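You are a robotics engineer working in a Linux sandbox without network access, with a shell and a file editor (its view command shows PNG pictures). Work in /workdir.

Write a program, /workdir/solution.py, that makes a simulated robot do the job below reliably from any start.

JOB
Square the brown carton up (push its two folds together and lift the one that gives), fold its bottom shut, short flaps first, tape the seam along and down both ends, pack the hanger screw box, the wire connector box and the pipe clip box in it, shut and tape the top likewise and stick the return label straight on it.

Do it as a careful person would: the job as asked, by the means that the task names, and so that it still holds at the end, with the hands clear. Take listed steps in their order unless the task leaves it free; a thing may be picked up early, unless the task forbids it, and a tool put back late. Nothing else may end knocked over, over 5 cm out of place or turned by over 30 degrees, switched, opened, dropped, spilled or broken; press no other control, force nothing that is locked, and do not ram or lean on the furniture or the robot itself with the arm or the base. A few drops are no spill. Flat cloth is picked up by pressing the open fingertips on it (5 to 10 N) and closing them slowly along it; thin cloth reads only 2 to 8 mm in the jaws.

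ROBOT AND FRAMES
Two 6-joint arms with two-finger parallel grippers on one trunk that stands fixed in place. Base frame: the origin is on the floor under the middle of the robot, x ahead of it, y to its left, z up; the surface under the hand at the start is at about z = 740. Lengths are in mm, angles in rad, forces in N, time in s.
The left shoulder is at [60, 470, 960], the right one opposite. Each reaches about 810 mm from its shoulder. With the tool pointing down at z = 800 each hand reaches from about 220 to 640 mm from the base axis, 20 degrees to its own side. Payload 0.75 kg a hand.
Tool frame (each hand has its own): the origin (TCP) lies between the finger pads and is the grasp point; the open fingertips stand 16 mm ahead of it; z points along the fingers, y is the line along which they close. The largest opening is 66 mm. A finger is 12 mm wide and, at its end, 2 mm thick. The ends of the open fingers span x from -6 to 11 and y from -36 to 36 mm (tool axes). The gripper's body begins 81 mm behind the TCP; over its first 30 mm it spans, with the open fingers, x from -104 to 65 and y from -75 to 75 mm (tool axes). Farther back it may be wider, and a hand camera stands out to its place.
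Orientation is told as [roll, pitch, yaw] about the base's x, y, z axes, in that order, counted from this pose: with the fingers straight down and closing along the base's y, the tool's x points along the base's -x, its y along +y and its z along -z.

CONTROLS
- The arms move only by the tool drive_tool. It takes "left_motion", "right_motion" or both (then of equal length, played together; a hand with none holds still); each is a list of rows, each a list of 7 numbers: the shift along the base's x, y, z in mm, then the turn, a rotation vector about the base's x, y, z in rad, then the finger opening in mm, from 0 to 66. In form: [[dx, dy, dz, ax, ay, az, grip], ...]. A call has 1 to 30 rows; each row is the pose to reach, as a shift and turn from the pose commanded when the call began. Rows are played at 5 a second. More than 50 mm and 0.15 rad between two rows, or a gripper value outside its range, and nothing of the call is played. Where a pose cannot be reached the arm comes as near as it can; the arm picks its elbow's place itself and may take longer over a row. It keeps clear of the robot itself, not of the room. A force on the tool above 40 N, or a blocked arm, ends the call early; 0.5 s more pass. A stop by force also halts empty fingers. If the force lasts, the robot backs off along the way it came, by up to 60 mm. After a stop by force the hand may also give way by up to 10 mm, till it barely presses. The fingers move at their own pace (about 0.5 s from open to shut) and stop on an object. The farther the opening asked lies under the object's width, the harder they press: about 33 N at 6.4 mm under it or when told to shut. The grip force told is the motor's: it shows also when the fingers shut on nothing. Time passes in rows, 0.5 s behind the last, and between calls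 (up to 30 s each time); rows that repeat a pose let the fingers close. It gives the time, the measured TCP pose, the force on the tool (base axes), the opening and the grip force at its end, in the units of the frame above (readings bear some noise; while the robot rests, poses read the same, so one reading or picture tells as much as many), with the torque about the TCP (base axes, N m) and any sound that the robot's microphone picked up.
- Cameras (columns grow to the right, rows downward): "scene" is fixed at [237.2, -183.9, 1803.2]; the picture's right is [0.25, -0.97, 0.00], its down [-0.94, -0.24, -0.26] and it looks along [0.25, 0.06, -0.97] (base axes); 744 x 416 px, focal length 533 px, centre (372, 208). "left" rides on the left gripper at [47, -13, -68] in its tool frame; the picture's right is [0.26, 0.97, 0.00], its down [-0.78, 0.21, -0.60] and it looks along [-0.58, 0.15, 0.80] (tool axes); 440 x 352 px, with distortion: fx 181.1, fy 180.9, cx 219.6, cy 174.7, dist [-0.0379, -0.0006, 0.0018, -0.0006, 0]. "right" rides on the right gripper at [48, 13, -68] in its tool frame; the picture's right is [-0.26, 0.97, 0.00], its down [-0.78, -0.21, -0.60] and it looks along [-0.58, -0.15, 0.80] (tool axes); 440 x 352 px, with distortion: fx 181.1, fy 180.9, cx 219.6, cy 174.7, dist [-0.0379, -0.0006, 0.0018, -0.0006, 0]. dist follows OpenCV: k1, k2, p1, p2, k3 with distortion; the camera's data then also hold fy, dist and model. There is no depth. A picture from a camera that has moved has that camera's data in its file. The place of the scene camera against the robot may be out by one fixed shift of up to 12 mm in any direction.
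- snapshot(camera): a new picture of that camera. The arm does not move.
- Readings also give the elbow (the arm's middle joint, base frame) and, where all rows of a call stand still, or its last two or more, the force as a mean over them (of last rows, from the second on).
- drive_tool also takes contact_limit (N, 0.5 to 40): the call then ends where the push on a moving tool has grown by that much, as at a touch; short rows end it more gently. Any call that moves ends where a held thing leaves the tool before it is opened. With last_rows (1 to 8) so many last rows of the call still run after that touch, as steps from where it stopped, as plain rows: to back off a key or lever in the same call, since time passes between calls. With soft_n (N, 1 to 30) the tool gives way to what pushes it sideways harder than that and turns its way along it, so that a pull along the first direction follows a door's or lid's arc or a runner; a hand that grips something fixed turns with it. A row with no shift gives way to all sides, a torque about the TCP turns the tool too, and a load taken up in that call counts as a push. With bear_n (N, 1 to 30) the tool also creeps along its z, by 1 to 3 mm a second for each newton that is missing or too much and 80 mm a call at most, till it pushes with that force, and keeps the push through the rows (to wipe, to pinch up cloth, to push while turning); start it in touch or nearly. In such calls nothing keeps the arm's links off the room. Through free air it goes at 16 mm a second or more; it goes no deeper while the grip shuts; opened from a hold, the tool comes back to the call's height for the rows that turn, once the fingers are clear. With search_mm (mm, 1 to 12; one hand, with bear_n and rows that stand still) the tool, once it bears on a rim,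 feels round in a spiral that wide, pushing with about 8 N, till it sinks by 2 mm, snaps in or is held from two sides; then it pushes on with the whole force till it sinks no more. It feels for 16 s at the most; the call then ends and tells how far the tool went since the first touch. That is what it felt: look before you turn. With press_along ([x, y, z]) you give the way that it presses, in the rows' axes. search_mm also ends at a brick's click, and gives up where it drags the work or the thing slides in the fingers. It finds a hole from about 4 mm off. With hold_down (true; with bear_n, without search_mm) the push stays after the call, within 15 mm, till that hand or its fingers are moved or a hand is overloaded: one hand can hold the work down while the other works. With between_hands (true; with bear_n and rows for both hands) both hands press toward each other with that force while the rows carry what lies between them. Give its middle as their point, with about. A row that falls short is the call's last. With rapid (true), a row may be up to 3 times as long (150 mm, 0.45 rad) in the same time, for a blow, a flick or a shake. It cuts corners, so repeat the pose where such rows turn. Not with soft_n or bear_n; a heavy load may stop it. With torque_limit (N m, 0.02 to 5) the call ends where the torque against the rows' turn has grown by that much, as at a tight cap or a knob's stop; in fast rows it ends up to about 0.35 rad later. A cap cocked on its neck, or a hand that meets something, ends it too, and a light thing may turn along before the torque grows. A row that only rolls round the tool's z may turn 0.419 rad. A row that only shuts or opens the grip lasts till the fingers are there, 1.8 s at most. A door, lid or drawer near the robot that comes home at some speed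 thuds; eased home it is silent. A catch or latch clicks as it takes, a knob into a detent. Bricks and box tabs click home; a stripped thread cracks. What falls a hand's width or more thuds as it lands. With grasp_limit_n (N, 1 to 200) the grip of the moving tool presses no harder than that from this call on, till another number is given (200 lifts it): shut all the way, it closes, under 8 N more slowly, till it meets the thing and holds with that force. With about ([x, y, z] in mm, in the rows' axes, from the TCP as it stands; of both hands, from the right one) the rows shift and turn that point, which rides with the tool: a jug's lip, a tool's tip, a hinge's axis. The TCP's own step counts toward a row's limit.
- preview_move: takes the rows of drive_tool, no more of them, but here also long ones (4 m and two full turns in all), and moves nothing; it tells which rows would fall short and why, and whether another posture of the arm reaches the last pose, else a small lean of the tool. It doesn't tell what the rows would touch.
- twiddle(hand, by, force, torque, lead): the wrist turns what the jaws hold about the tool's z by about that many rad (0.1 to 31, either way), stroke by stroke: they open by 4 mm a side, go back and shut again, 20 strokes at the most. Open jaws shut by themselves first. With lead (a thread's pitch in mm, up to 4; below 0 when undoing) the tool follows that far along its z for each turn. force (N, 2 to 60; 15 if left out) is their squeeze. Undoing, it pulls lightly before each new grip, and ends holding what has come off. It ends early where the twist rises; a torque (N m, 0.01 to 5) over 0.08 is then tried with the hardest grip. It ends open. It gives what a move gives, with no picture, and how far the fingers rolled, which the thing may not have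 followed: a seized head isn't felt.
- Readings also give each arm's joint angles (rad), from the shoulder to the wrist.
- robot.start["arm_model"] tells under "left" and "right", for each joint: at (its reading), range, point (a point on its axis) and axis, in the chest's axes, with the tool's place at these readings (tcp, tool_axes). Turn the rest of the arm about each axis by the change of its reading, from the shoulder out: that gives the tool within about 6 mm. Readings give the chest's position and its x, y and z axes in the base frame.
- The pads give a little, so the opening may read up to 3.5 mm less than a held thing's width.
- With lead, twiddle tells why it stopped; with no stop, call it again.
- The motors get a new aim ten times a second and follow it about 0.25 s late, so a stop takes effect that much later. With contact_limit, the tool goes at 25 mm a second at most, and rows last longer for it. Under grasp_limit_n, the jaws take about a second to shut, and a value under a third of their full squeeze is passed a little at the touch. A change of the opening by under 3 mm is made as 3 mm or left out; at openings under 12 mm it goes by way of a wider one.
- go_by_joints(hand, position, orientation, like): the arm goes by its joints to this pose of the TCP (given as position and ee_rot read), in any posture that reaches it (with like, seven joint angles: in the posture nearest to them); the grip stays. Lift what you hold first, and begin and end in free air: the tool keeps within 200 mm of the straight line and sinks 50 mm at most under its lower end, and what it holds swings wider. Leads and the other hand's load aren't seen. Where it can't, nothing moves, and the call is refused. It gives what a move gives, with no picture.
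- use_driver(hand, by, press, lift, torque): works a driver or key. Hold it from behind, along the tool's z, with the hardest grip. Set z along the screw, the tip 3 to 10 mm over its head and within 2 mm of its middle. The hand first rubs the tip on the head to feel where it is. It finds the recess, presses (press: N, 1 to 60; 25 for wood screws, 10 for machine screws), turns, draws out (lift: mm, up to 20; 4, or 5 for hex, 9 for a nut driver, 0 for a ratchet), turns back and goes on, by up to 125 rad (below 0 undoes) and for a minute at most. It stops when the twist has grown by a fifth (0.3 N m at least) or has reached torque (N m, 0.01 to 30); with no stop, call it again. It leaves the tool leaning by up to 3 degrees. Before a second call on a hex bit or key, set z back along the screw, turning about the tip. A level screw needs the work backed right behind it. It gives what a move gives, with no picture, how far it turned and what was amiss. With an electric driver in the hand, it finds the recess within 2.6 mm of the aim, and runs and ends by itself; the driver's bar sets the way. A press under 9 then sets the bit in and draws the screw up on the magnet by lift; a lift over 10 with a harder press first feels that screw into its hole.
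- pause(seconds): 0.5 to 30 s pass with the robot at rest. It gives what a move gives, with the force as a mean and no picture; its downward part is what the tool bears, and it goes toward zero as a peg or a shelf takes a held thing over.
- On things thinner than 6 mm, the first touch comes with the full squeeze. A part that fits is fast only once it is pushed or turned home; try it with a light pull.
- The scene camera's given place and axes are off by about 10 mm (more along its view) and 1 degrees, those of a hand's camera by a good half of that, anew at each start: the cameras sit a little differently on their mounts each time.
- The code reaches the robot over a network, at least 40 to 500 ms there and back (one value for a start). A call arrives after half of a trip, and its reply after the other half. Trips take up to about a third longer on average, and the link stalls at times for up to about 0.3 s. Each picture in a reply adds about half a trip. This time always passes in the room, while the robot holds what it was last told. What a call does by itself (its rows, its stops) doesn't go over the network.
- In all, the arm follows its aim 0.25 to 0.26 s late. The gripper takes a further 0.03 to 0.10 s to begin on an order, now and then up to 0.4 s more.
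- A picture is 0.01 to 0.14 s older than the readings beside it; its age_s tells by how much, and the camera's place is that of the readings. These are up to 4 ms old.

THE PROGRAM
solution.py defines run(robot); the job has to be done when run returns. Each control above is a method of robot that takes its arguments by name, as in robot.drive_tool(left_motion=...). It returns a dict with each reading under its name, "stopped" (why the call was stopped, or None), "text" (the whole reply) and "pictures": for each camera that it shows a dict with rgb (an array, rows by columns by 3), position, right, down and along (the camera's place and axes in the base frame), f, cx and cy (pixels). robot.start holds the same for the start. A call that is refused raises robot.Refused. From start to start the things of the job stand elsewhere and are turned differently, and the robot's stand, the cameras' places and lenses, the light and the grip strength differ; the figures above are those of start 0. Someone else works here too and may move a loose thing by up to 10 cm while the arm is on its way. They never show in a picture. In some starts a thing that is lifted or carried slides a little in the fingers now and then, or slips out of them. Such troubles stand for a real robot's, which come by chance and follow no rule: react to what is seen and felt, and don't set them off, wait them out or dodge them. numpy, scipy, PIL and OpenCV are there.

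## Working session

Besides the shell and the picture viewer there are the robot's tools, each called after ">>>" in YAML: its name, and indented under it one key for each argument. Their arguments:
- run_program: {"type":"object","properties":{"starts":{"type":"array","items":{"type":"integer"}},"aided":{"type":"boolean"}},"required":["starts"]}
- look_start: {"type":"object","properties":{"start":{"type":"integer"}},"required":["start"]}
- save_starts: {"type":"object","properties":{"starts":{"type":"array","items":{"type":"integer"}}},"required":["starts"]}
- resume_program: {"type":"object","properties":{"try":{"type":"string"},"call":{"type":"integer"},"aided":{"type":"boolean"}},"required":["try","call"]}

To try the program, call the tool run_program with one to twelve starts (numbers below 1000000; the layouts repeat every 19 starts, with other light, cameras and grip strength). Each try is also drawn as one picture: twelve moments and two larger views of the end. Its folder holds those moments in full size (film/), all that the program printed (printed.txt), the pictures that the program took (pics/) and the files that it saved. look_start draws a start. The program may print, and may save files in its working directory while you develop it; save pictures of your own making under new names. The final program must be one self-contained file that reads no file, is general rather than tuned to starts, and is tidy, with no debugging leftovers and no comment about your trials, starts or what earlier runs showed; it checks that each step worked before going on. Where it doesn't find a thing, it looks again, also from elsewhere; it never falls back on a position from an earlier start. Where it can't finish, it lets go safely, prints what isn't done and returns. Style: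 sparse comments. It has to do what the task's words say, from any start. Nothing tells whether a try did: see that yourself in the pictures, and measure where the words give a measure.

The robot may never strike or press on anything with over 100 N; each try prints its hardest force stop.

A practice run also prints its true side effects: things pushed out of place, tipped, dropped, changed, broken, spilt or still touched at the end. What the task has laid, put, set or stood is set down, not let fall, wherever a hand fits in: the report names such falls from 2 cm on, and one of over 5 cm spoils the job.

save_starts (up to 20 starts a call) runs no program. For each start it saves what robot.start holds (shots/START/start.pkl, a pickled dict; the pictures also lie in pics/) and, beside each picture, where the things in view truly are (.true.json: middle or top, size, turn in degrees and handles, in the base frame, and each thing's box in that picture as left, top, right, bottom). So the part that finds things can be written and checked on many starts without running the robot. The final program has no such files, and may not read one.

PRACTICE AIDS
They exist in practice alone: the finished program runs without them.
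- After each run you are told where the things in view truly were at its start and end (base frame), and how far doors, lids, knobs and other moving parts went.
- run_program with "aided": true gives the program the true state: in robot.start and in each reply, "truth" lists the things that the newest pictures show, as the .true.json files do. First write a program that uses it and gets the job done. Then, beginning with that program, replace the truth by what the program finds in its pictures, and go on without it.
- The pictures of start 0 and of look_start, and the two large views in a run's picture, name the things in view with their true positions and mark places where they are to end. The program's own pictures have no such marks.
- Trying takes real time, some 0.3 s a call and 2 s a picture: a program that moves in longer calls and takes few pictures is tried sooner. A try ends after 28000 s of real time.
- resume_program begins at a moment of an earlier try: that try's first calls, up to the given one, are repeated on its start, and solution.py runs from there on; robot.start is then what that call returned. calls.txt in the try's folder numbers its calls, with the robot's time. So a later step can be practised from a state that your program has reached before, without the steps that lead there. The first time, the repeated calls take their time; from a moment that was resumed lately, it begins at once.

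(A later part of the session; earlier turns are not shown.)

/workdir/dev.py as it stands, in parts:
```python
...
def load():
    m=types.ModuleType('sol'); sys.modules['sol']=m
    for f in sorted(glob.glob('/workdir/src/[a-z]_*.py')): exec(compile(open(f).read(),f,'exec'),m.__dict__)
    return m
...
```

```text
truly, parts that move: brown carton left bottom flap turns from 90 (shut) to 0 (open) degrees: 0 at the start, -0.1 to 4.5 on the way, 1.4 at the end; brown carton front bottom flap turns from 90 (shut) to 0 (open) degrees: 0 at the start, -2 to 1.1 on the way, -1 at the end; brown carton left wall turns from 90 (shut) to 0 (open) degrees: 2 at the start, 2 to 134.1 on the way, 52.4 at the end; brown carton back bottom flap turns from 90 (shut) to 0 (open) degrees: 0 at the start, -14.5 to 0.1 on the way, -2.6 at the end; brown carton left top flap turns from 90 (shut) to 0 (open) degrees: 0 at the start, -3 to 0 on the way, -1.3 at the end; brown carton back wall turns from 90 (shut) to 0 (open) degrees: 178 at the start, 45.9 to 178 on the way, 127.6 at the end; brown carton front top flap turns from 90 (shut) to 0 (open) degrees: 0 at the start, -1.9 to 5 on the way, 1 at the end; brown carton back top flap turns from 90 (shut) to 0 (open) degrees: 0 at the start, -6.1 to 1.4 on the way, 0.6 at the end
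Trouble: the carton is not where it stood.
Trouble: the carton is not where it stood.
Trouble: the carton is not where it stood.
Trouble: the carton is not where it stood.
Trouble: the carton is not where it stood.
Trouble: the carton is not where it stood.
Trouble: the carton is not where it stood.
Trouble: the carton is not where it stood.
Trouble: the carton is not where it stood.
Trouble: the carton is not where it stood.
Trouble: the carton is not where it stood.
Trouble: the carton is not where it stood.
Not done: shut and tape its bottom; turn it over; open its top; pack the wire connector box; pack the pipe clip box; pack the hanger screw box; shut and tape its top; stick the label on.

start 1038: the program ran to its end; ended at 1477 s after 823 calls; force stops 0; side effects: none; picture: runs/160_start1038/film.png
truly, at the start (base frame, mm): hanger screw box middle [371.0, 75.0, 760.0], turned 83.0 degrees; brown carton inside top [493.0, -273.0, 828.0], turned -102.0 degrees; wire connector box middle [473.0, 34.0, 760.0], turned -37.0 degrees; pipe clip box middle [483.0, -72.0, 758.0], turned 103.0 degrees; return label middle [570.0, -20.0, 815.0], turned -90.0 degrees; brown carton back bottom flap middle [409.0, -428.0, 752.0], turned to 0.0 degrees (shut 90.0, open 0.0); brown carton front bottom flap middle [445.0, -263.0, 742.0], turned to 0.0 degrees (shut 90.0, open 0.0); brown carton left bottom flap middle [457.0, -229.0, 749.0], turned to 0.0 degrees (shut 90.0, open 0.0); brown carton back wall middle [500.0, -449.0, 752.0], turned to 178.0 degrees (shut 90.0, open 0.0); brown carton left wall middle [545.0, -249.0, 749.0], turned to 2.0 degrees (shut 90.0, open 0.0); label feeder middle [596.0, -20.0, 777.0], turned -90.0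 degrees; brown carton back top flap middle [592.0, -469.0, 752.0], turned to 0.0 degrees (shut 90.0, open 0.0); brown carton front top flap middle [629.0, -303.0, 742.0], turned to 0.0 degrees (shut 90.0, open 0.0); brown carton left top flap middle [632.0, -268.0, 749.0], turned to 0.0 degrees (shut 90.0, open 0.0)
truly, at the end (base frame, mm): brown carton middle [534.0, 225.0, 792.0], turned -80.0 degrees; brown carton inside top [448.0, 210.0, 748.0], turned -80.0 degrees; return label middle [405.0, 198.0, 845.0], turned 8.0 degrees; brown carton left top flap middle [437.0, 285.0, 839.0], turned to 89.9 degrees (shut 90.0, open 0.0); brown carton left wall middle [428.0, 327.0, 792.0], turned to 88.1 degrees (shut 90.0, open 0.0); brown carton back top flap middle [406.0, 197.0, 843.0], turned to 90.2 degrees (shut 90.0, open 0.0); brown carton front top flap middle [491.0, 217.0, 843.0], turned to 90.1 degrees (shut 90.0, open 0.0); brown carton back wall middle [364.0, 190.0, 792.0], turned to 91.9 degrees (shut 90.0, open 0.0); red tape gun middle [494.0, -695.0, 769.0], turned 11.0 degrees
truly, parts that move: brown carton back bottom flap turns from 90 (shut) to 0 (open) degrees: 0 at the start, -2.6 to 90.5 on the way, 90 at the end; brown carton front bottom flap turns from 90 (shut) to 0 (open) degrees: 0 at the start, -2.3 to 90.4 on the way, 90 at the end; brown carton left bottom flap turns from 90 (shut) to 0 (open) degrees: 0 at the start, -0.1 to 162.7 on the way, 89.7 at the end; brown carton back wall turns from 90 (shut) to 0 (open) degrees: 178 at the start, 45 to 178 on the way, 91.9 at the end; brown carton left wall turns from 90 (shut) to 0 (open) degrees: 2 at the start, 2 to 135 on the way, 88.1 at the end; brown carton back top flap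 turns from 90 (shut) to 0 (open) degrees: 0 at the start, -1.1 to 90.3 on the way, 90.2 at the end; brown carton front top flap turns from 90 (shut) to 0 (open) degrees: 0 at the start, -42.9 to 90.3 on the way, 90.1 at the end; brown carton left top flap turns from 90 (shut) to 0 (open) degrees: 0 at the start, -0.1 to 130.2 on the way, 89.9 at the end
Trouble: a short flap stands up.
Trouble: the label was moved.
The carton is packed, taped and labelled.

start 1039: the program ran to its end; ended at 1321 s after 763 calls; force stops 0; side effects: none; picture: runs/160_start1039/film.png
truly, at the start (base frame, mm): brown carton middle [450.0, -238.0, 742.0], turned -85.0 degrees; hanger screw box middle [342.0, 116.0, 760.0], turned 77.0 degrees; brown carton inside top [406.0, -242.0, 828.0], turned -85.0 degrees; wire connector box middle [474.0, 124.0, 760.0], turned 95.0 degrees; pipe clip box middle [354.0, -37.0, 758.0], turned 9.0 degrees; return label middle [605.0, 19.0, 815.0], turned -66.0 degrees; brown carton left bottom flap middle [357.0, -211.0, 749.0], turned to 0.0 degrees (shut 90.0, open 0.0); brown carton front bottom flap middle [357.0, -246.0, 742.0], turned to 0.0 degrees (shut 90.0, open 0.0); brown carton left wall middle [447.0, -203.0, 749.0], turned to 2.0 degrees (shut 90.0, open 0.0); brown carton back bottom flap middle [372.0, -415.0, 752.0], turned to 0.0 degrees (shut 90.0, open 0.0); brown carton left top flap middle [536.0, -195.0, 749.0], turned to 0.0 degrees (shut 90.0, open 0.0); brown carton front top flap middle [543.0, -229.0, 742.0], turned to 0.0 degrees (shut 90.0, open 0.0); brown carton back wall middle [465.0, -407.0, 752.0], turned to 178.0 degrees (shut 90.0, open 0.0); label feeder middle [628.0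, 29.0, 777.0], turned -66.0 degrees; brown carton back top flap middle [559.0, -399.0, 752.0], turned to 0.0 degrees (shut 90.0, open 0.0)
truly, at the end (base frame, mm): brown carton middle [485.0, 203.0, 792.0], turned -85.0 degrees; brown carton inside top [399.0, 195.0, 748.0], turned -85.0 degrees; return label middle [358.0, 185.0, 845.0], turned 6.0 degrees; brown carton left top flap middle [392.0, 272.0, 833.0], turned to 97.6 degrees (shut 90.0, open 0.0); brown carton left wall middle [387.0, 315.0, 792.0], turned to 88.7 degrees (shut 90.0, open 0.0); brown carton back top flap middle [355.0, 187.0, 843.0], turned to 90.2 degrees (shut 90.0, open 0.0); brown carton front top flap middle [442.0, 199.0, 843.0], turned to 90.1 degrees (shut 90.0, open 0.0); brown carton back wall middle [312.0, 183.0, 792.0], turned to 91.3 degrees (shut 90.0, open 0.0); red tape gun middle [532.0, -689.0, 769.0], turned 4.0 degrees; brown carton right top flap middle [405.0, 115.0, 839.0], turned to 90.0 degrees (shut 90.0, open 0.0)
truly, parts that move: brown carton left bottom flap turns from 90 (shut) to 0 (open) degrees: 0 at the start, -0.1 to 163.5 on the way, 89.7 at the end; brown carton front bottom flap turns from 90 (shut) to 0 (open) degrees: 0 at the start, -2.9 to 90.4 on the way, 90 at the end; brown carton left wall turns from 90 (shut) to 0 (open) degrees: 2 at the start, 2 to 135 on the way, 88.7 at the end; brown carton back bottom flap turns from 90 (shut) to 0 (open) degrees: 0 at the start, -2.8 to 90.4 on the way, 90 at the end; brown carton left top flap turns from 90 (shut) to 0 (open) degrees: 0 at the start, -0.1 to 162.8 on the way, 97.6 at the end; brown carton front top flap turns from 90 (shut) to 0 (open) degrees: 0 at the start, -38.7 to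 90.3 on the way, 90.1 at the end; brown carton back wall turns from 90 (shut) to 0 (open) degrees: 178 at the start, 45 to 178 on the way, 91.3 at the end; brown carton back top flap turns from 90 (shut) to 0 (open) degrees: 0 at the start, -0.7 to 90.6 on the way, 90.2 at the end
The carton is packed, taped and labelled.

start 1040: the program ran to its end; ended at 1573 s after 869 calls; force stops 1, the hardest at 40 N; side effects: none; picture: runs/160_start1040/film.png
truly, at the start (base frame, mm): brown carton middle [449.0, -262.0, 742.0], turned -104.0 degrees; hanger screw box middle [351.0, 96.0, 760.0], turned -93.0 degrees; brown carton inside top [406.0, -250.0, 828.0], turned -104.0 degrees; wire connector box middle [475.0, 209.0, 760.0], turned 83.0 degrees; pipe clip box middle [372.0, -27.0, 758.0], turned -175.0 degrees; return label middle [509.0, -2.0, 815.0], turned -59.0 degrees; label feeder middle [531.0, 11.0, 777.0], turned -59.0 degrees; brown carton back wall middle [406.0, -426.0, 752.0], turned to 178.0 degrees (shut 90.0, open 0.0); brown carton back bottom flap middle [316.0, -403.0, 752.0], turned to 0.0 degrees (shut 90.0, open 0.0); brown carton back top flap middle [497.0, -449.0, 752.0], turned to 0.0 degrees (shut 90.0, open 0.0); brown carton left wall middle [458.0, -228.0, 749.0], turned to 2.0 degrees (shut 90.0, open 0.0); brown carton front bottom flap middle [358.0, -238.0, 742.0], turned to 0.0 degrees (shut 90.0, open 0.0); brown carton front top flap middle [540.0, -285.0, 742.0], turned to 0.0 degrees (shut 90.0, open 0.0); brown carton left bottom flap middle [370.0, -205.0, 749.0], turned to 0.0 degrees (shut 90.0, open 0.0); brown carton left top flap middle [545.0, -250.0, 749.0], turned to 0.0 degrees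 (shut 90.0, open 0.0); red tape gun middle [480.0, -647.0, 769.0], turned -3.0 degrees
truly, at the end (base frame, mm): brown carton middle [443.0, 268.0, 792.0], turned -89.0 degrees; return label middle [314.0, 260.0, 845.0], turned 0.0 degrees; brown carton left top flap middle [357.0, 344.0, 833.0], turned to 97.9 degrees (shut 90.0, open 0.0); brown carton left wall middle [355.0, 386.0, 792.0], turned to 88.1 degrees (shut 90.0, open 0.0); brown carton back top flap middle [313.0, 261.0, 843.0], turned to 90.2 degrees (shut 90.0, open 0.0); brown carton front top flap middle [400.0, 268.0, 843.0], turned to 90.1 degrees (shut 90.0, open 0.0); brown carton back wall middle [270.0, 261.0, 792.0], turned to 91.9 degrees (shut 90.0, open 0.0); brown carton right top flap middle [356.0, 186.0, 839.0], turned to 89.9 degrees (shut 90.0, open 0.0); red tape gun middle [488.0, -646.0, 769.0], turned -1.0 degrees; brown carton right wall middle [358.0, 143.0, 792.0], turned to 88.1 degrees (shut 90.0, open 0.0)
truly, parts that move: brown carton back wall turns from 90 (shut) to 0 (open) degrees: 178 at the start, 45 to 178 on the way, 91.9 at the end; brown carton back bottom flap turns from 90 (shut) to 0 (open) degrees: 0 at the start, -3.8 to 90.4 on the way, 90 at the end; brown carton back top flap turns from 90 (shut) to 0 (open) degrees: 0 at the start, -2.6 to 90.5 on the way, 90.2 at the end; brown carton left wall turns from 90 (shut) to 0 (open) degrees: 2 at the start, 2 to 135 on the way, 88.1 at the end; brown carton front bottom flap turns from 90 (shut) to 0 (open) degrees: 0 at the start, -3.7 to 90.5 on the way, 90 at the end; brown carton front top flap turns from 90 (shut) to 0 (open) degrees: 0 at the start, -43.3 to 90.3 on the way, 90.1 at the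 end; brown carton left bottom flap turns from 90 (shut) to 0 (open) degrees: 0 at the start, -0.1 to 161.3 on the way, 89.8 at the end; brown carton left top flap turns from 90 (shut) to 0 (open) degrees: 0 at the start, -1.6 to 162.1 on the way, 97.9 at the end
The carton is packed, taped and labelled.

start 1041: the program ran to its end; ended at 1399 s after 768 calls; force stops 0; side effects: none; picture: runs/160_start1041/film.png
truly, at the start (base frame, mm): brown carton middle [418.0, -254.0, 742.0], turned -66.0 degrees; hanger screw box middle [344.0, 67.0, 760.0], turned -82.0 degrees; brown carton inside top [377.0, -272.0, 828.0], turned -66.0 degrees; wire connector box middle [493.0, 138.0, 760.0], turned 22.0 degrees; pipe clip box middle [452.0, -35.0, 758.0], turned -3.0 degrees; return label middle [641.0, -62.0, 815.0], turned -112.0 degrees; brown carton left wall middle [404.0, -222.0, 749.0], turned to 2.0 degrees (shut 90.0, open 0.0); brown carton back wall middle [488.0, -409.0, 752.0], turned to 178.0 degrees (shut 90.0, open 0.0); brown carton front top flap middle [504.0, -215.0, 742.0], turned to 0.0 degrees (shut 90.0, open 0.0); brown carton left top flap middle [486.0, -185.0, 749.0], turned to 0.0 degrees (shut 90.0, open 0.0); brown carton back top flap middle [574.0, -370.0, 752.0], turned to 0.0 degrees (shut 90.0, open 0.0); brown carton front bottom flap middle [333.0, -292.0, 742.0], turned to 0.0 degrees (shut 90.0, open 0.0); brown carton left bottom flap middle [322.0, -259.0, 749.0], turned to 0.0 degrees (shut 90.0, open 0.0); brown carton back bottom flap middle [402.0, -447.0, 752.0], turned to 0.0 degrees (shut 90.0, open 0.0); label feeder middle [665.0, -71.0, 777.0], turned -112.0 degrees; red tape gun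 middle [545.0, -638.0, 769.0], turned 27.0 degrees
truly, at the end (base frame, mm): brown carton middle [501.0, -207.0, 792.0], turned -96.0 degrees; return label middle [373.0, -184.0, 845.0], turned 175.0 degrees; brown carton right top flap middle [407.0, -277.0, 839.0], turned to 90.0 degrees (shut 90.0, open 0.0); brown carton right wall middle [403.0, -320.0, 792.0], turned to 90.0 degrees (shut 90.0, open 0.0); red tape gun middle [548.0, -635.0, 769.0], turned 28.0 degrees
truly, parts that move: brown carton left wall turns from 90 (shut) to 0 (open) degrees: 2 at the start, 2 to 135 on the way, 90 at the end; brown carton back wall turns from 90 (shut) to 0 (open) degrees: 178 at the start, 45 to 178 on the way, 90 at the end; brown carton front top flap turns from 90 (shut) to 0 (open) degrees: 0 at the start, -41.7 to 90.3 on the way, 90.1 at the end; brown carton left top flap turns from 90 (shut) to 0 (open) degrees: 0 at the start, -0.1 to 162.8 on the way, 96.6 at the end; brown carton back top flap turns from 90 (shut) to 0 (open) degrees: 0 at the start, -1.4 to 90.7 on the way, 90.2 at the end; brown carton front bottom flap turns from 90 (shut) to 0 (open) degrees: 0 at the start, -1.6 to 90.6 on the way, 90 at the end; brown carton left bottom flap turns from 90 (shut) to 0 (open) degrees: 0 at the start, -0.1 to 162.5 on the way, 89.7 at the end; brown carton back bottom flap turns from 90 (shut) to 0 (open) degrees: 0 at the start, -1.5 to 90.7 on the way, 90 at the end
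The carton is packed, taped and labelled.

start 1042: the program ran to its end; ended at 2764 s after 974 calls; force stops 0; side effects: none; picture: runs/160_start1042/film.png
truly, at the start (base frame, mm): brown carton middle [420.0, -265.0, 742.0], turned -90.0 degrees; hanger screw box middle [275.0, -30.0, 760.0], turned 95.0 degrees; brown carton inside top [375.0, -265.0, 828.0], turned -90.0 degrees; wire connector box middle [435.0, 76.0, 760.0], turned -72.0 degrees; pipe clip box middle [405.0, -83.0, 758.0], turned -132.0 degrees; return label middle [520.0, -20.0, 815.0], turned -90.0 degrees; brown carton left bottom flap middle [330.0, -230.0, 749.0], turned to 0.0 degrees (shut 90.0, open 0.0); brown carton front bottom flap middle [326.0, -265.0, 742.0], turned to 0.0 degrees (shut 90.0, open 0.0); brown carton left wall middle [420.0, -230.0, 749.0], turned to 2.0 degrees (shut 90.0, open 0.0); brown carton back bottom flap middle [326.0, -435.0, 752.0], turned to 0.0 degrees (shut 90.0, open 0.0); brown carton back wall middle [420.0, -435.0, 752.0], turned to 178.0 degrees (shut 90.0, open 0.0); brown carton left top flap middle [510.0, -230.0, 749.0], turned to 0.0 degrees (shut 90.0, open 0.0); brown carton front top flap middle [514.0, -265.0, 742.0], turned to 0.0 degrees (shut 90.0, open 0.0); brown carton right bottom flap middle [330.0, -470.0, 745.0], turned to -0.0 degrees (shut 90.0, open 0.0); brown carton right wall middle [420.0, -470.0, 745.0], turned to 2.0 degrees (shut 90.0, open 0.0); brown carton back top flap middle [514.0, -435.0, 752.0], turned to 0.0 degrees (shut 90.0, open 0.0)
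truly, at the end (base frame, mm): hanger screw box middle [275.0, -30.0, 760.0], turned 95.0 degrees; brown carton inside top [375.0, -265.0, 828.0], turned -90.0 degrees; wire connector box middle [576.0, 287.0, 760.0], turned 0.0 degrees; pipe clip box middle [405.0, -83.0, 758.0], turned -132.0 degrees; return label middle [520.0, -20.0, 815.0], turned -90.0 degrees; brown carton right bottom flap middle [330.0, -470.0, 745.0], turned to -0.0 degrees (shut 90.0, open 0.0); brown carton back bottom flap middle [326.0, -435.0, 752.0], turned to 0.0 degrees (shut 90.0, open 0.0); brown carton right wall middle [420.0, -470.0, 745.0], turned to 2.0 degrees (shut 90.0, open 0.0); brown carton back wall middle [420.0, -435.0, 752.0], turned to 178.0 degrees (shut 90.0, open 0.0); red tape gun middle [444.0, -696.0, 769.0], turned 10.0 degrees; brown carton right top flap middle [510.0, -470.0, 745.0], turned to -0.0 degrees (shut 90.0, open 0.0); brown carton back top flap middle [514.0, -435.0, 752.0], turned to 0.0 degrees (shut 90.0, open 0.0)
truly, parts that move: brown carton left bottom flap turns from 90 (shut) to 0 (open) degrees: 0 at the start, 0 to 0 on the way, 0 at the end; brown carton front bottom flap turns from 90 (shut) to 0 (open) degrees: 0 at the start, 0 to 0 on the way, 0 at the end; brown carton left wall turns from 90 (shut) to 0 (open) degrees: 2 at the start, 2 to 2 on the way, 2 at the end; brown carton back bottom flap turns from 90 (shut) to 0 (open) degrees: 0 at the start, 0 to 0 on the way, 0 at the end; brown carton back wall turns from 90 (shut) to 0 (open) degrees: 178 at the start, 178 to 178 on the way, 178 at the end; brown carton left top flap turns from 90 (shut) to 0 (open) degrees: 0 at the start, 0 to 0 on the way, 0 at the end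; brown carton front top flap turns from 90 (shut) to 0 (open) degrees: 0 at the start, 0 to 0 on the way, 0 at the end; brown carton right bottom flap turns from 90 (shut) to 0 (open) degrees: -0 at the start, -0 to -0 on the way, -0 at the end
Trouble: the hanger screw box could not be picked up.
Trouble: the hanger screw box could not be picked up.
Trouble: the hanger screw box could not be picked up.
Trouble: the hanger screw box could not be picked up.
Trouble: the hanger screw box could not be picked up.
Trouble: the hanger screw box could not be picked up.
Trouble: the hanger screw box could not be picked up.
Trouble: the hanger screw box could not be picked up.
Trouble: the hanger screw box could not be picked up.
Trouble: the hanger screw box could not be picked up.
Trouble: the hanger screw box could not be picked up.
Trouble: the hanger screw box could not be picked up.
Not done: clear the table; square the carton up; shut and tape its bottom; turn it over; open its top; pack the wire connector box; pack the pipe clip box; pack the hanger screw box; shut and tape its top; stick the label on.

start 1043: the program ran to its end; ended at 1615 s after 777 calls; force stops 1, the hardest at 40 N; side effects: none; picture: runs/160_start1043/film.png
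truly, at the start (base frame, mm): hanger screw box middle [329.0, -19.0, 760.0], turned 95.0 degrees; brown carton inside top [466.0, -273.0, 828.0], turned -81.0 degrees; wire connector box middle [490.0, 113.0, 760.0], turned 65.0 degrees; pipe clip box middle [444.0, -80.0, 758.0], turned -81.0 degrees; return label middle [570.0, -20.0, 815.0], turned -90.0 degrees; brown carton left bottom flap middle [416.0, -245.0, 749.0], turned to 0.0 degrees (shut 90.0, open 0.0); brown carton front bottom flap middle [418.0, -280.0, 742.0], turned to 0.0 degrees (shut 90.0, open 0.0); brown carton back bottom flap middle [443.0, -448.0, 752.0], turned to 0.0 degrees (shut 90.0, open 0.0); brown carton left wall middle [505.0, -231.0, 749.0], turned to 2.0 degrees (shut 90.0, open 0.0); brown carton back wall middle [536.0, -434.0, 752.0], turned to 178.0 degrees (shut 90.0, open 0.0); brown carton left top flap middle [594.0, -218.0, 749.0], turned to 0.0 degrees (shut 90.0, open 0.0); brown carton front top flap middle [603.0, -252.0, 742.0], turned to 0.0 degrees (shut 90.0, open 0.0); brown carton back top flap middle [629.0, -420.0, 752.0], turned to 0.0 degrees (shut 90.0, open 0.0); label feeder middle [596.0, -20.0, 777.0], turned -90.0 degrees
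truly, at the end (base frame, mm): brown carton middle [514.0, 205.0, 792.0], turned -89.0 degrees; brown carton inside top [427.0, 204.0, 748.0], turned -89.0 degrees; return label middle [385.0, 197.0, 845.0], turned 2.0 degrees; brown carton left top flap middle [427.0, 280.0, 834.0], turned to 97.1 degrees (shut 90.0, open 0.0); brown carton left wall middle [425.0, 323.0, 792.0], turned to 87.9 degrees (shut 90.0, open 0.0); brown carton back top flap middle [383.0, 197.0, 843.0], turned to 90.3 degrees (shut 90.0, open 0.0); brown carton front top flap middle [470.0, 204.0, 843.0], turned to 90.1 degrees (shut 90.0, open 0.0); brown carton back wall middle [340.0, 197.0, 792.0], turned to 92.1 degrees (shut 90.0, open 0.0); red tape gun middle [493.0, -695.0, 769.0], turned 12.0 degrees; brown carton right top flap middle [427.0, 122.0, 839.0], turned to 90.0 degrees (shut 90.0, open 0.0)
truly, parts that move: brown carton left bottom flap turns from 90 (shut) to 0 (open) degrees: 0 at the start, -0.1 to 162.7 on the way, 89.7 at the end; brown carton front bottom flap turns from 90 (shut) to 0 (open) degrees: 0 at the start, -2.3 to 90.4 on the way, 90 at the end; brown carton back bottom flap turns from 90 (shut) to 0 (open) degrees: 0 at the start, -2.5 to 90.5 on the way, 90 at the end; brown carton left wall turns from 90 (shut) to 0 (open) degrees: 2 at the start, 2 to 135 on the way, 87.9 at the end; brown carton back wall turns from 90 (shut) to 0 (open) degrees: 178 at the start, 45 to 178 on the way, 92.1 at the end; brown carton left top flap turns from 90 (shut) to 0 (open) degrees: 0 at the start, -0.1 to 162.4 on the way, 97.1 at the end; brown carton front top flap turns from 90 (shut) to 0 (open) degrees: 0 at the start, -42.5 to 90.3 on the way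, 90.1 at the end; brown carton back top flap turns from 90 (shut) to 0 (open) degrees: 0 at the start, -1.2 to 90.5 on the way, 90.3 at the end
Trouble: a short flap stands up.
The carton is packed, taped and labelled.

start 1044: the program ran to its end; ended at 1720 s after 847 calls; force stops 0; side effects: none; picture: runs/160_start1044/film.png
truly, at the start (base frame, mm): hanger screw box middle [390.0, 158.0, 760.0], turned 5.0 degrees; brown carton inside top [475.0, -165.0, 828.0], turned -90.0 degrees; wire connector box middle [500.0, 140.0, 760.0], turned -94.0 degrees; pipe clip box middle [460.0, 22.0, 758.0], turned -2.0 degrees; return label middle [620.0, 80.0, 815.0], turned -90.0 degrees; brown carton back bottom flap middle [426.0, -335.0, 752.0], turned to 0.0 degrees (shut 90.0, open 0.0); brown carton back wall middle [520.0, -335.0, 752.0], turned to 178.0 degrees (shut 90.0, open 0.0); brown carton front bottom flap middle [426.0, -165.0, 742.0], turned to 0.0 degrees (shut 90.0, open 0.0); brown carton left bottom flap middle [430.0, -130.0, 749.0], turned to 0.0 degrees (shut 90.0, open 0.0); brown carton left wall middle [520.0, -130.0, 749.0], turned to 2.0 degrees (shut 90.0, open 0.0); brown carton back top flap middle [614.0, -335.0, 752.0], turned to 0.0 degrees (shut 90.0, open 0.0); brown carton front top flap middle [614.0, -165.0, 742.0], turned to 0.0 degrees (shut 90.0, open 0.0); brown carton left top flap middle [610.0, -130.0, 749.0], turned to 0.0 degrees (shut 90.0, open 0.0); red tape gun middle [544.0, -596.0, 769.0], turned 10.0 degrees
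truly, at the end (base frame, mm): brown carton middle [542.0, -160.0, 792.0], turned -95.0 degrees; return label middle [416.0, -145.0, 845.0], turned 175.0 degrees; red tape gun middle [546.0, -598.0, 769.0], turned 10.0 degrees
truly, parts that move: brown carton back bottom flap turns from 90 (shut) to 0 (open) degrees: 0 at the start, -1.8 to 90.4 on the way, 90 at the end; brown carton back wall turns from 90 (shut) to 0 (open) degrees: 178 at the start, 45 to 178 on the way, 91.8 at the end; brown carton front bottom flap turns from 90 (shut) to 0 (open) degrees: 0 at the start, -1.8 to 90.4 on the way, 90 at the end; brown carton left bottom flap turns from 90 (shut) to 0 (open) degrees: 0 at the start, -0.1 to 163.1 on the way, 89.7 at the end; brown carton left wall turns from 90 (shut) to 0 (open) degrees: 2 at the start, 2 to 135 on the way, 88.2 at the end; brown carton back top flap turns from 90 (shut) to 0 (open) degrees: 0 at the start, -1.2 to 90.5 on the way, 90.3 at the end; brown carton front top flap turns from 90 (shut) to 0 (open) degrees: 0 at the start, -39.6 to 90.3 on the way, 90.1 at the end; brown carton left top flap turns from 90 (shut) to 0 (open) degrees: 0 at the start, -0.1 to 162.6 on the way, 97 at the end
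Trouble: an arm was stopped on its way.
The carton is packed, taped and labelled.

start 1045: the program ran to its end; ended at 1537 s after 859 calls; force stops 1, the hardest at 40 N; side effects: none; picture: runs/160_start1045/film.png
truly, at the start (base frame, mm): hanger screw box middle [381.0, 138.0, 760.0], turned -74.0 degrees; brown carton inside top [468.0, -283.0, 828.0], turned -90.0 degrees; wire connector box middle [427.0, -35.0, 760.0], turned -73.0 degrees; pipe clip box middle [330.0, -58.0, 758.0], turned -64.0 degrees; return label middle [630.0, -71.0, 815.0], turned -107.0 degrees; brown carton back bottom flap middle [419.0, -453.0, 752.0], turned to 0.0 degrees (shut 90.0, open 0.0); brown carton front bottom flap middle [419.0, -283.0, 742.0], turned to 0.0 degrees (shut 90.0, open 0.0); brown carton left bottom flap middle [423.0, -248.0, 749.0], turned to 0.0 degrees (shut 90.0, open 0.0); brown carton back wall middle [513.0, -453.0, 752.0], turned to 178.0 degrees (shut 90.0, open 0.0); brown carton left wall middle [513.0, -248.0, 749.0], turned to 2.0 degrees (shut 90.0, open 0.0); brown carton back top flap middle [606.0, -453.0, 752.0], turned to 0.0 degrees (shut 90.0, open 0.0); brown carton front top flap middle [607.0, -283.0, 742.0], turned to 0.0 degrees (shut 90.0, open 0.0); brown carton left top flap middle [603.0, -248.0, 749.0], turned to 0.0 degrees (shut 90.0, open 0.0); red tape gun middle [528.0, -696.0, 769.0], turned 9.0 degrees
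truly, at the end (base frame, mm): brown carton middle [499.0, 172.0, 792.0], turned -88.0 degrees; brown carton inside top [413.0, 169.0, 748.0], turned -88.0 degrees; return label middle [370.0, 152.0, 845.0], turned 5.0 degrees; brown carton left top flap middle [412.0, 244.0, 839.0], turned to 89.9 degrees (shut 90.0, open 0.0); brown carton left wall middle [408.0, 287.0, 792.0], turned to 87.8 degrees (shut 90.0, open 0.0); brown carton back top flap middle [369.0, 161.0, 843.0], turned to 90.2 degrees (shut 90.0, open 0.0); brown carton front top flap middle [456.0, 170.0, 843.0], turned to 90.1 degrees (shut 90.0, open 0.0); brown carton back wall middle [326.0, 159.0, 792.0], turned to 92.2 degrees (shut 90.0, open 0.0)
truly, parts that move: brown carton back bottom flap turns from 90 (shut) to 0 (open) degrees: 0 at the start, -1 to 90.4 on the way, 90 at the end; brown carton front bottom flap turns from 90 (shut) to 0 (open) degrees: 0 at the start, 0 to 90.4 on the way, 90 at the end; brown carton left bottom flap turns from 90 (shut) to 0 (open) degrees: 0 at the start, 0 to 162.8 on the way, 89.7 at the end; brown carton back wall turns from 90 (shut) to 0 (open) degrees: 178 at the start, 45 to 178 on the way, 92.2 at the end; brown carton left wall turns from 90 (shut) to 0 (open) degrees: 2 at the start, 2 to 135 on the way, 87.8 at the end; brown carton back top flap turns from 90 (shut) to 0 (open) degrees: 0 at the start, -1.6 to 90.3 on the way, 90.2 at the end; brown carton front top flap turns from 90 (shut) to 0 (open) degrees: 0 at the start, -42.5 to 90.3 on the way, 90.1 at the end; brown carton left top flap turns from 90 (shut) to 0 (open) degrees: 0 at the start, -1.9 to 130 on the way, 89.9 at the end
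The carton is packed, taped and labelled.
```

```bash
cd /workdir; python3 -c "
import json;J=json.load(open('runs/160_start1042/pics/000_scene.json'));print(J['position'],J['along'])
J=json.load(open('runs/160_start1037/pics/000_scene.json'));print(J['position'],J['along'])"; ls runs/160_start1042/pics/*.png | xargs -n1 basename | sort -n | head -70 | tr '\n' ' '; echo; sed -n 85,150p runs/160_start1042/calls.txt | awk '{printf "%s:%s ",$1,substr($4,1,5)}'; echo; ls runs/160_start1037/pics/*scene.png | xargs -n1 basename | sort -n | tr '\n' ' '; sed -n '/def box_grasp/,/def put_box/p' src/d_steps.py; sed -n '/def place_for/,/def line_up/p;/def line_up/,/def close_long/p' src/d_steps.py | head -120
```

```text
[-24.9, -797.9, 1461.7] [0.4424, 0.6262, -0.642]
[391.4, 71.2, 1804.2] [0.0877, -0.1669, -0.9821]
000_left.png 000_right.png 000_scene.png 004_scene.png 006_left.png 007_right.png 010_left.png 011_right.png 013_left.png 014_right.png 017_left.png 018_right.png 020_left.png 021_right.png 024_left.png 025_right.png 030_scene.png 034_left.png 038_scene.png 042_scene.png 046_left.png 050_left.png 054_right.png 058_left.png 062_left.png 066_right.png 070_left.png 073_right.png 077_left.png 105_scene.png 108_left.png 112_right.png 116_left.png 119_left.png 123_right.png 126_left.png 130_left.png 133_left.png 138_scene.png 141_left.png 145_right.png 148_left.png 152_left.png 155_right.png 159_left.png 162_left.png 171_scene.png 174_scene.png 177_scene.png 180_left.png 184_right.png 187_left.png 190_left.png 194_right.png 197_left.png 200_left.png 204_right.png 218_scene.png 221_left.png 224_right.png 228_left.png 231_left.png 234_right.png 237_left.png 241_left.png 249_scene.png 252_scene.png 255_scene.png 258_left.png 261_right.png 
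85:drive 86:snaps 87:drive 88:drive 89:snaps 90:drive 91:drive 92:snaps 93:drive 94:drive 95:snaps 96:drive 97:drive 98:snaps 99:drive 100:drive 101:snaps 102:drive 103:drive 104:snaps 105:drive 106:drive 107:snaps 108:drive 109:drive 110:drive 111:snaps 112:drive 113:drive 114:snaps 115:drive 116:drive 117:snaps 118:drive 119:drive 120:snaps 121:drive 122:drive 123:snaps 124:drive 125:drive 126:snaps 127:drive 128:drive 129:snaps 130:drive 131:drive 132:snaps 133:drive 134:drive 135:drive 136:drive 137:go_by 138:go_by 139:drive 140:snaps 141:drive 142:drive 143:snaps 144:drive 145:drive 146:snaps 147:drive 148:drive 149:snaps 150:drive 
000_scene.png 002_scene.png 024_scene.png 028_scene.png 029_scene.png 105_scene.png 107_scene.png 111_scene.png 113_scene.png 115_scene.png 119_scene.png 121_scene.png 125_scene.png 127_scene.png 129_scene.png 133_scene.png 137_scene.png 173_scene.png 190_scene.png 197_scene.png 198_scene.png 208_scene.png 210_scene.png 217_scene.png 243_scene.png 248_scene.png 253_scene.png 258_scene.png 263_scene.png 268_scene.png 273_scene.png 278_scene.png 283_scene.png 288_scene.png 293_scene.png 298_scene.png     def box_grasp(self, hand, name, packing=False, box=None):
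        """The most upright reachable grasp across a box that keeps clear of the other things, or the one for packing."""
        box, others, best = box or self.boxes[name], self.obstacles(name), None
        tilts, leans, ahead = (0, 10, -10, 20, -20, 30, -30, 38, -38), (0, 6, -6, 12, -12), 0
        if packing:
            tilts, leans, ahead = [PACKING[name]['tilt']], [0], PACKING[name]['ahead']
        if packing or self.carton.c[2] == ON_BOTTOM:
            k = self.places['top']
            others.append(Thing(k.at(0, 15), k.az, (LENGTH + 8 + packing, WIDTH + 38 + packing, 190)))
        for half, tilt, lean in itertools.product((0, 180), tilts, leans):
            p = level(box.c + ahead * heading(box.az + half), TABLE + box.size[2] - GRIP_DEPTH)
            R = aim(box.az + half, tilt) @ turn(X, lean)
            if reaches(hand, p, R) and reaches(hand, p + 70 * Z, R):
                gap = hand_gap(p, R, others)
                cost = (abs(tilt) + 3 * abs(lean) + 4 * abs(joints(hand, p, R)[5]) + 8 * max(0, 4 - gap)
                        + max(0, stretch(hand, p, R) - 560))
                if (best is None or cost < best[0]) and gap > (0 if packing else -2):
                    best = cost, (p, R)

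    def pick_box(self, hand, name, packing=0):
        """Lift a box; gives the height of the tool over its underside, or None if this hand cannot take it."""
        for _ in range(5):
            self.jaws[hand] = 66
            grasp = self.box_grasp(hand, name, packing)
            if grasp is None:
                return None
            p, R = grasp
            self.travel({hand: [within_reach(hand, p + 170 * Z, R, 575), (p - 72 * R[:, 2], R)]})
            if not self.see_box(hand, name):
                continue
            grasp = self.box_grasp(hand, name, packing)
            if grasp is None or norm(grasp[0] - p) > 25 or norm(rotvec(grasp[1] @ R.T)) > .5:
                self.shift(hand, 100 * Z)
                continue
            p, R = grasp
            self.go({hand: (p + 28 * Z + self.cmd[hand][0] - self.pose(hand)[0], R)}, step=20)
            self.settle({hand: (p + 28 * Z, R)}, 1.5)
            if self.shift(hand, -28 * Z, step=10, contact_limit=18):
                self.settle({hand: (p, R)}, 4, 1)
                self.grip(hand, 0, 20, 5)
                height = self.pose(hand)[0][2] - TABLE
                if self.opening(hand) > BOXES[name][1] - 9 and self.lift(hand, 80) and self.holds(hand):
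                    self.load[hand] = name
                    return height
                if self.holds(hand):
                    self.go({hand: (p, R)}, step=10)
                self.grip(hand, 66)
            self.lift(hand, 100)

    def put_box(self, hand, name, place):
    def place_for(self, height):
        place = plan_place(STAGES['bottom' if height == ON_FLAPS else 'top'], self.obstacles(), self.edges, self.carton)[1]
        return Thing(level(place.c, height), place.az)

    def stand_up(self):
        if self.carton.c[2] != ON_FLAPS:
            self.square()
            k, place = self.carton, self.place_for(ON_FLAPS)
            self.carry(Thing(k.at(-103 / np.tan(np.radians(self.wall_angle)), -17, 103), k.az), Thing(place.at(0, 18, 17), place.az), 90, place)
        self.see_standing()

    def turn_over(self):
        if self.carton.c[2] != ON_BOTTOM:
            k, place = self.see_standing(), self.place_for(ON_BOTTOM)
            self.carry(Thing(k.at(z=-18), k.az), Thing(place.at(z=18), place.az), 180, place)
        self.see_standing()

    def slide(self, place):
        k, up = self.carton, 30 if self.carton.c[2] == ON_BOTTOM else 17
        place = Thing(level(place.c, k.c[2]), place.az)
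        self.carry(Thing(k.at(z=up), k.az), Thing(place.at(z=up), place.az), 0, place)
        log('SLIDE from', I(k.c), round(k.az), 'to', I(place.c), place.az)
        return self.see_standing()

    def line_up(self, *free):
    def line_up(self, *free):
        """Look at the standing carton and slide it back if it has left its place."""
        def excess(k):
            scene = STAGES['bottom' if k.c[2] == ON_FLAPS else 'top'], self.obstacles(), self.edges, k
            return place_costs(*scene, level(k.c, 0)[None], k.az)[0] - plan_place(*scene)[0] + (k.az - place.az) ** 2

        k = self.see_standing(*free)
        place = self.place_for(k.c[2])
        log('excess', excess(k), I(place.c), place.az)
        if excess(k) > self.tolerated + 250:
            k = self.slide(place)
            self.tolerated = min(excess(k), 300)
        return k

    # ---- flaps

    def fold_short(self):
        """Fold both short flaps far in, as they spring back; one that lands on the boxes stays under the right hand."""
        k, angles = self.carton, dict(self.flaps)
        packed = k.c[2] == ON_BOTTOM
        skew = 0 if packed else self.skew - 1
        k = Thing(k.c, k.az + skew)
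        self.jaws.update(left=56, right=26 if packed else 56)

        def at(h, a):
            a = max(a, angles[h] - 25)
            if packed and h == 'right':
                return tip_at(flap_point(k, h, 56, min(a, 96), 42, 4), aim(k.az, 48))
            R = aim(k.az + 90 + 90 * SIDE[h], np.interp(a, (85, 160), (27, -3)), 180)
            # Out of square the flaps would jam, so the fingers draw the ends in line as they begin to push.
            beside = 8 * packed + SIDE[h] * LENGTH / 2 * sin(skew) * np.interp(a, (-4, 12), (1, -.3))
            return tip_at(flap_point(k, h, np.interp(a, (60, 135), (62, 48)), a, beside, 4), R)

        first = {h: at(h, -90) for h in HANDS}
        self.travel({h: (level(p + SIDE[h] * 45 * k.e, k.c[2] + 165), R) for h, (p, R) in first.items()})
        self.go(first)
        self.settle(first, 3)
        stations = [a for a in (-8, 0, 8, 16, 26, 38, 52, 68, 84, 102, 120, 138, 155, 168) if a > min(angles[h] for h in HANDS) - 20]
        self.track({h: [at(h, a) for a in stations] for h in HANDS}, step=6)
        if packed:
            self.sync('right')
            self.press('right', 18, hold_down=True)
        self.wait(1)
        done = HANDS[:1] if packed else HANDS
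        self.go({h: [at(h, 130), at(h, 95), at(h, 70)] for h in done}, step=14)
        self.withdraw(**{h: 70 * Z + SIDE[h] * 50 * k.e for h in done})
        self.flaps.update(left=95, right=95)
        self.see_standing(*done)
        if packed and self.tip('right')[2] > k.c[2] + 70:
            self.flaps['right'] = 55
        if min(self.flaps[h] for h in HANDS) < 82:
            raise Failed('a short flap stands up')

    def pinch_flap(self, flap):
        """Anchor the carton by a standing flap."""
        self.jaws['right'] = 66
        p, R = tip_at(flap_point(self.carton, flap, 62, self.flaps[flap], 10, 0), aim(self.carton.az, 28))
        self.travel({'right': (p + 70 * Z, R)})
        self.land('right', p, R)
        self.grip('right', 0)
        if p[0] > self.edges[0]:
            self.press('right', 8, tries=1, hold_down=True)

    def swing_flap(self, flap, along=68):
        """Push a long flap round its crease with the left fingertips and hold it down."""
        k, start = self.carton, self.flaps[flap]
        inward = k.f if flap == 'front' else -k.f
        R = aim(k.az + (180 if flap == 'front' else 192), 45)
        hinge = flap_point(k, flap, 0, 0, along, 0)

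        def at(a):
            return hinge + np.interp(a, (10, 45, 90), (68, 61, 52)) * (sin(a) * inward + cos(a) * Z)

        self.jaws['left'] = 0
        p = tip_at(at(start - 25) if start > 0 else hinge + (FLAP * sin(start) - 29) * inward + 62 * cos(start) * Z, R)[0]
        self.travel({'left': within_reach('left', level(p, hinge[2] + 135), R)})
        self.land('left', p, R)
        for a in [a for a in (-15, 0, 14, 28, 42, 56, 70) if a > start - 10]:
            lead = (self.cmd['left'][0] - self.pose('left')[0]) @ inward
            if lead > 48:
                raise Failed(f'the {flap} flap is stuck')
            slack = max(0, lead - np.interp(a, (42, 70), (45, 12)))
            self.shift('left', at(a) - self.tip('left') - slack * inward, step=6)
            log('    ', a, (self.tip('left') - hinge) @ np.stack([inward, Z], 1), lead)
        self.shift('left', at(86) + (68 - along) * k.e - self.tip('left'), step=8)
        self.press('left', 13, hold_down=True)
        log('    flap down', self.tip('left')[2] - hinge[2])
        if not -15 < self.tip('left')[2] - hinge[2] < 22:
            raise Failed(f'the {flap} flap would not go down')
        self.flaps[flap] = 90

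    def hold_flap(self, flap):
        """The stiffer right arm holds the carton by a folded long flap."""
        k = self.carton
        self.jaws['right'] = 36
```

View /workdir/runs/160_start1037/film.png

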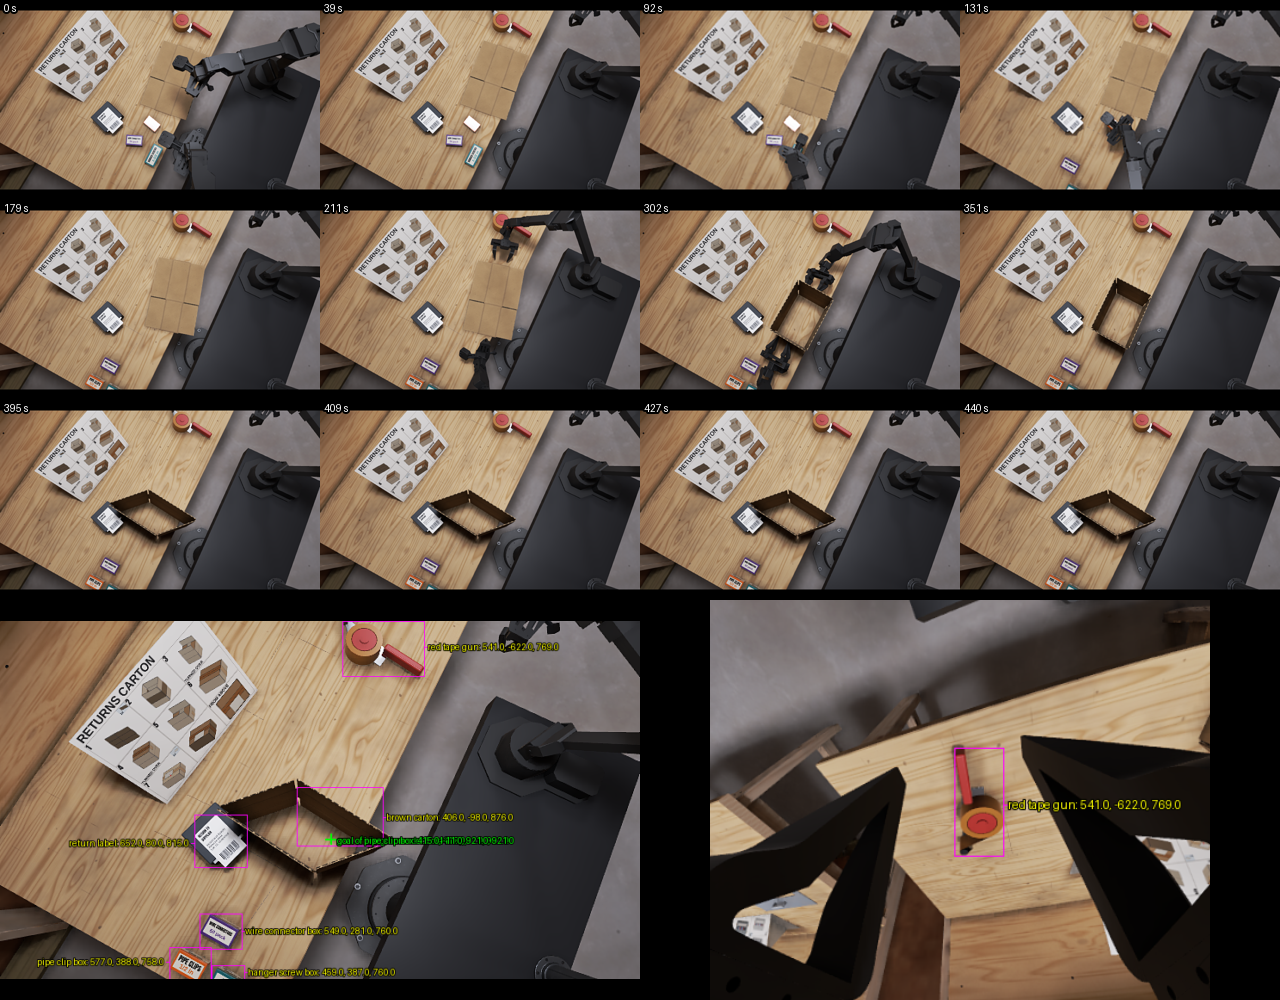

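```bash
cd /workdir && ls runs/160_start1042/pics | head -40 && cat runs/160_start1042/printed.txt | head -30 && grep -n "ASIDE\|hiders\|find_edges" src/*.py
```

```text
000_left.json
000_left.png
000_right.json
000_right.png
000_scene.json
000_scene.png
004_scene.json
004_scene.png
006_left.json
006_left.png
007_right.json
007_right.png
010_left.json
010_left.png
011_right.json
011_right.png
013_left.json
013_left.png
014_right.json
014_right.png
017_left.json
017_left.png
018_right.json
018_right.png
020_left.json
020_left.png
021_right.json
021_right.png
024_left.json
024_left.png
025_right.json
025_right.png
030_scene.json
030_scene.png
034_left.json
034_left.png
038_scene.json
038_scene.png
042_scene.json
042_scene.png
Trouble: the hanger screw box could not be picked up.
Trouble: the hanger screw box could not be picked up.
Trouble: the hanger screw box could not be picked up.
Trouble: the hanger screw box could not be picked up.
Trouble: the hanger screw box could not be picked up.
Trouble: the hanger screw box could not be picked up.
Trouble: the hanger screw box could not be picked up.
Trouble: the hanger screw box could not be picked up.
Trouble: the hanger screw box could not be picked up.
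Trouble: the hanger screw box could not be picked up.
Trouble: the hanger screw box could not be picked up.
Trouble: the hanger screw box could not be picked up.
Not done: clear the table; square the carton up; shut and tape its bottom; turn it over; open its top; pack the wire connector box; pack the pipe clip box; pack the hanger screw box; shut and tape its top; stick the label on.
src/a_base.py:140:ASIDE = {h: (vec(40, SIDE[h] * 780, 990), aim(SIDE[h] * 90, 0)) for h in HANDS}
src/c_core.py:537:def find_edges(scene, close):
src/c_eyes.py:15:        self.hiders = [h for h in HANDS if SIDE[h] * robot.start['pictures']['scene']['position'][1] > 620]
src/c_eyes.py:20:        hiding = [h for h in self.hiders if camera == 'scene' and norm(self.cmd[h][0] - HOME[h][0]) < 50]
src/c_eyes.py:22:            self.travel({h: ASIDE[h]})
src/c_eyes.py:51:        self.edges = self.edges or find_edges(scene, self.look_down(vec(400, 220, TABLE)))
src/c_eyes.py:194:        if not self.hiders:
```

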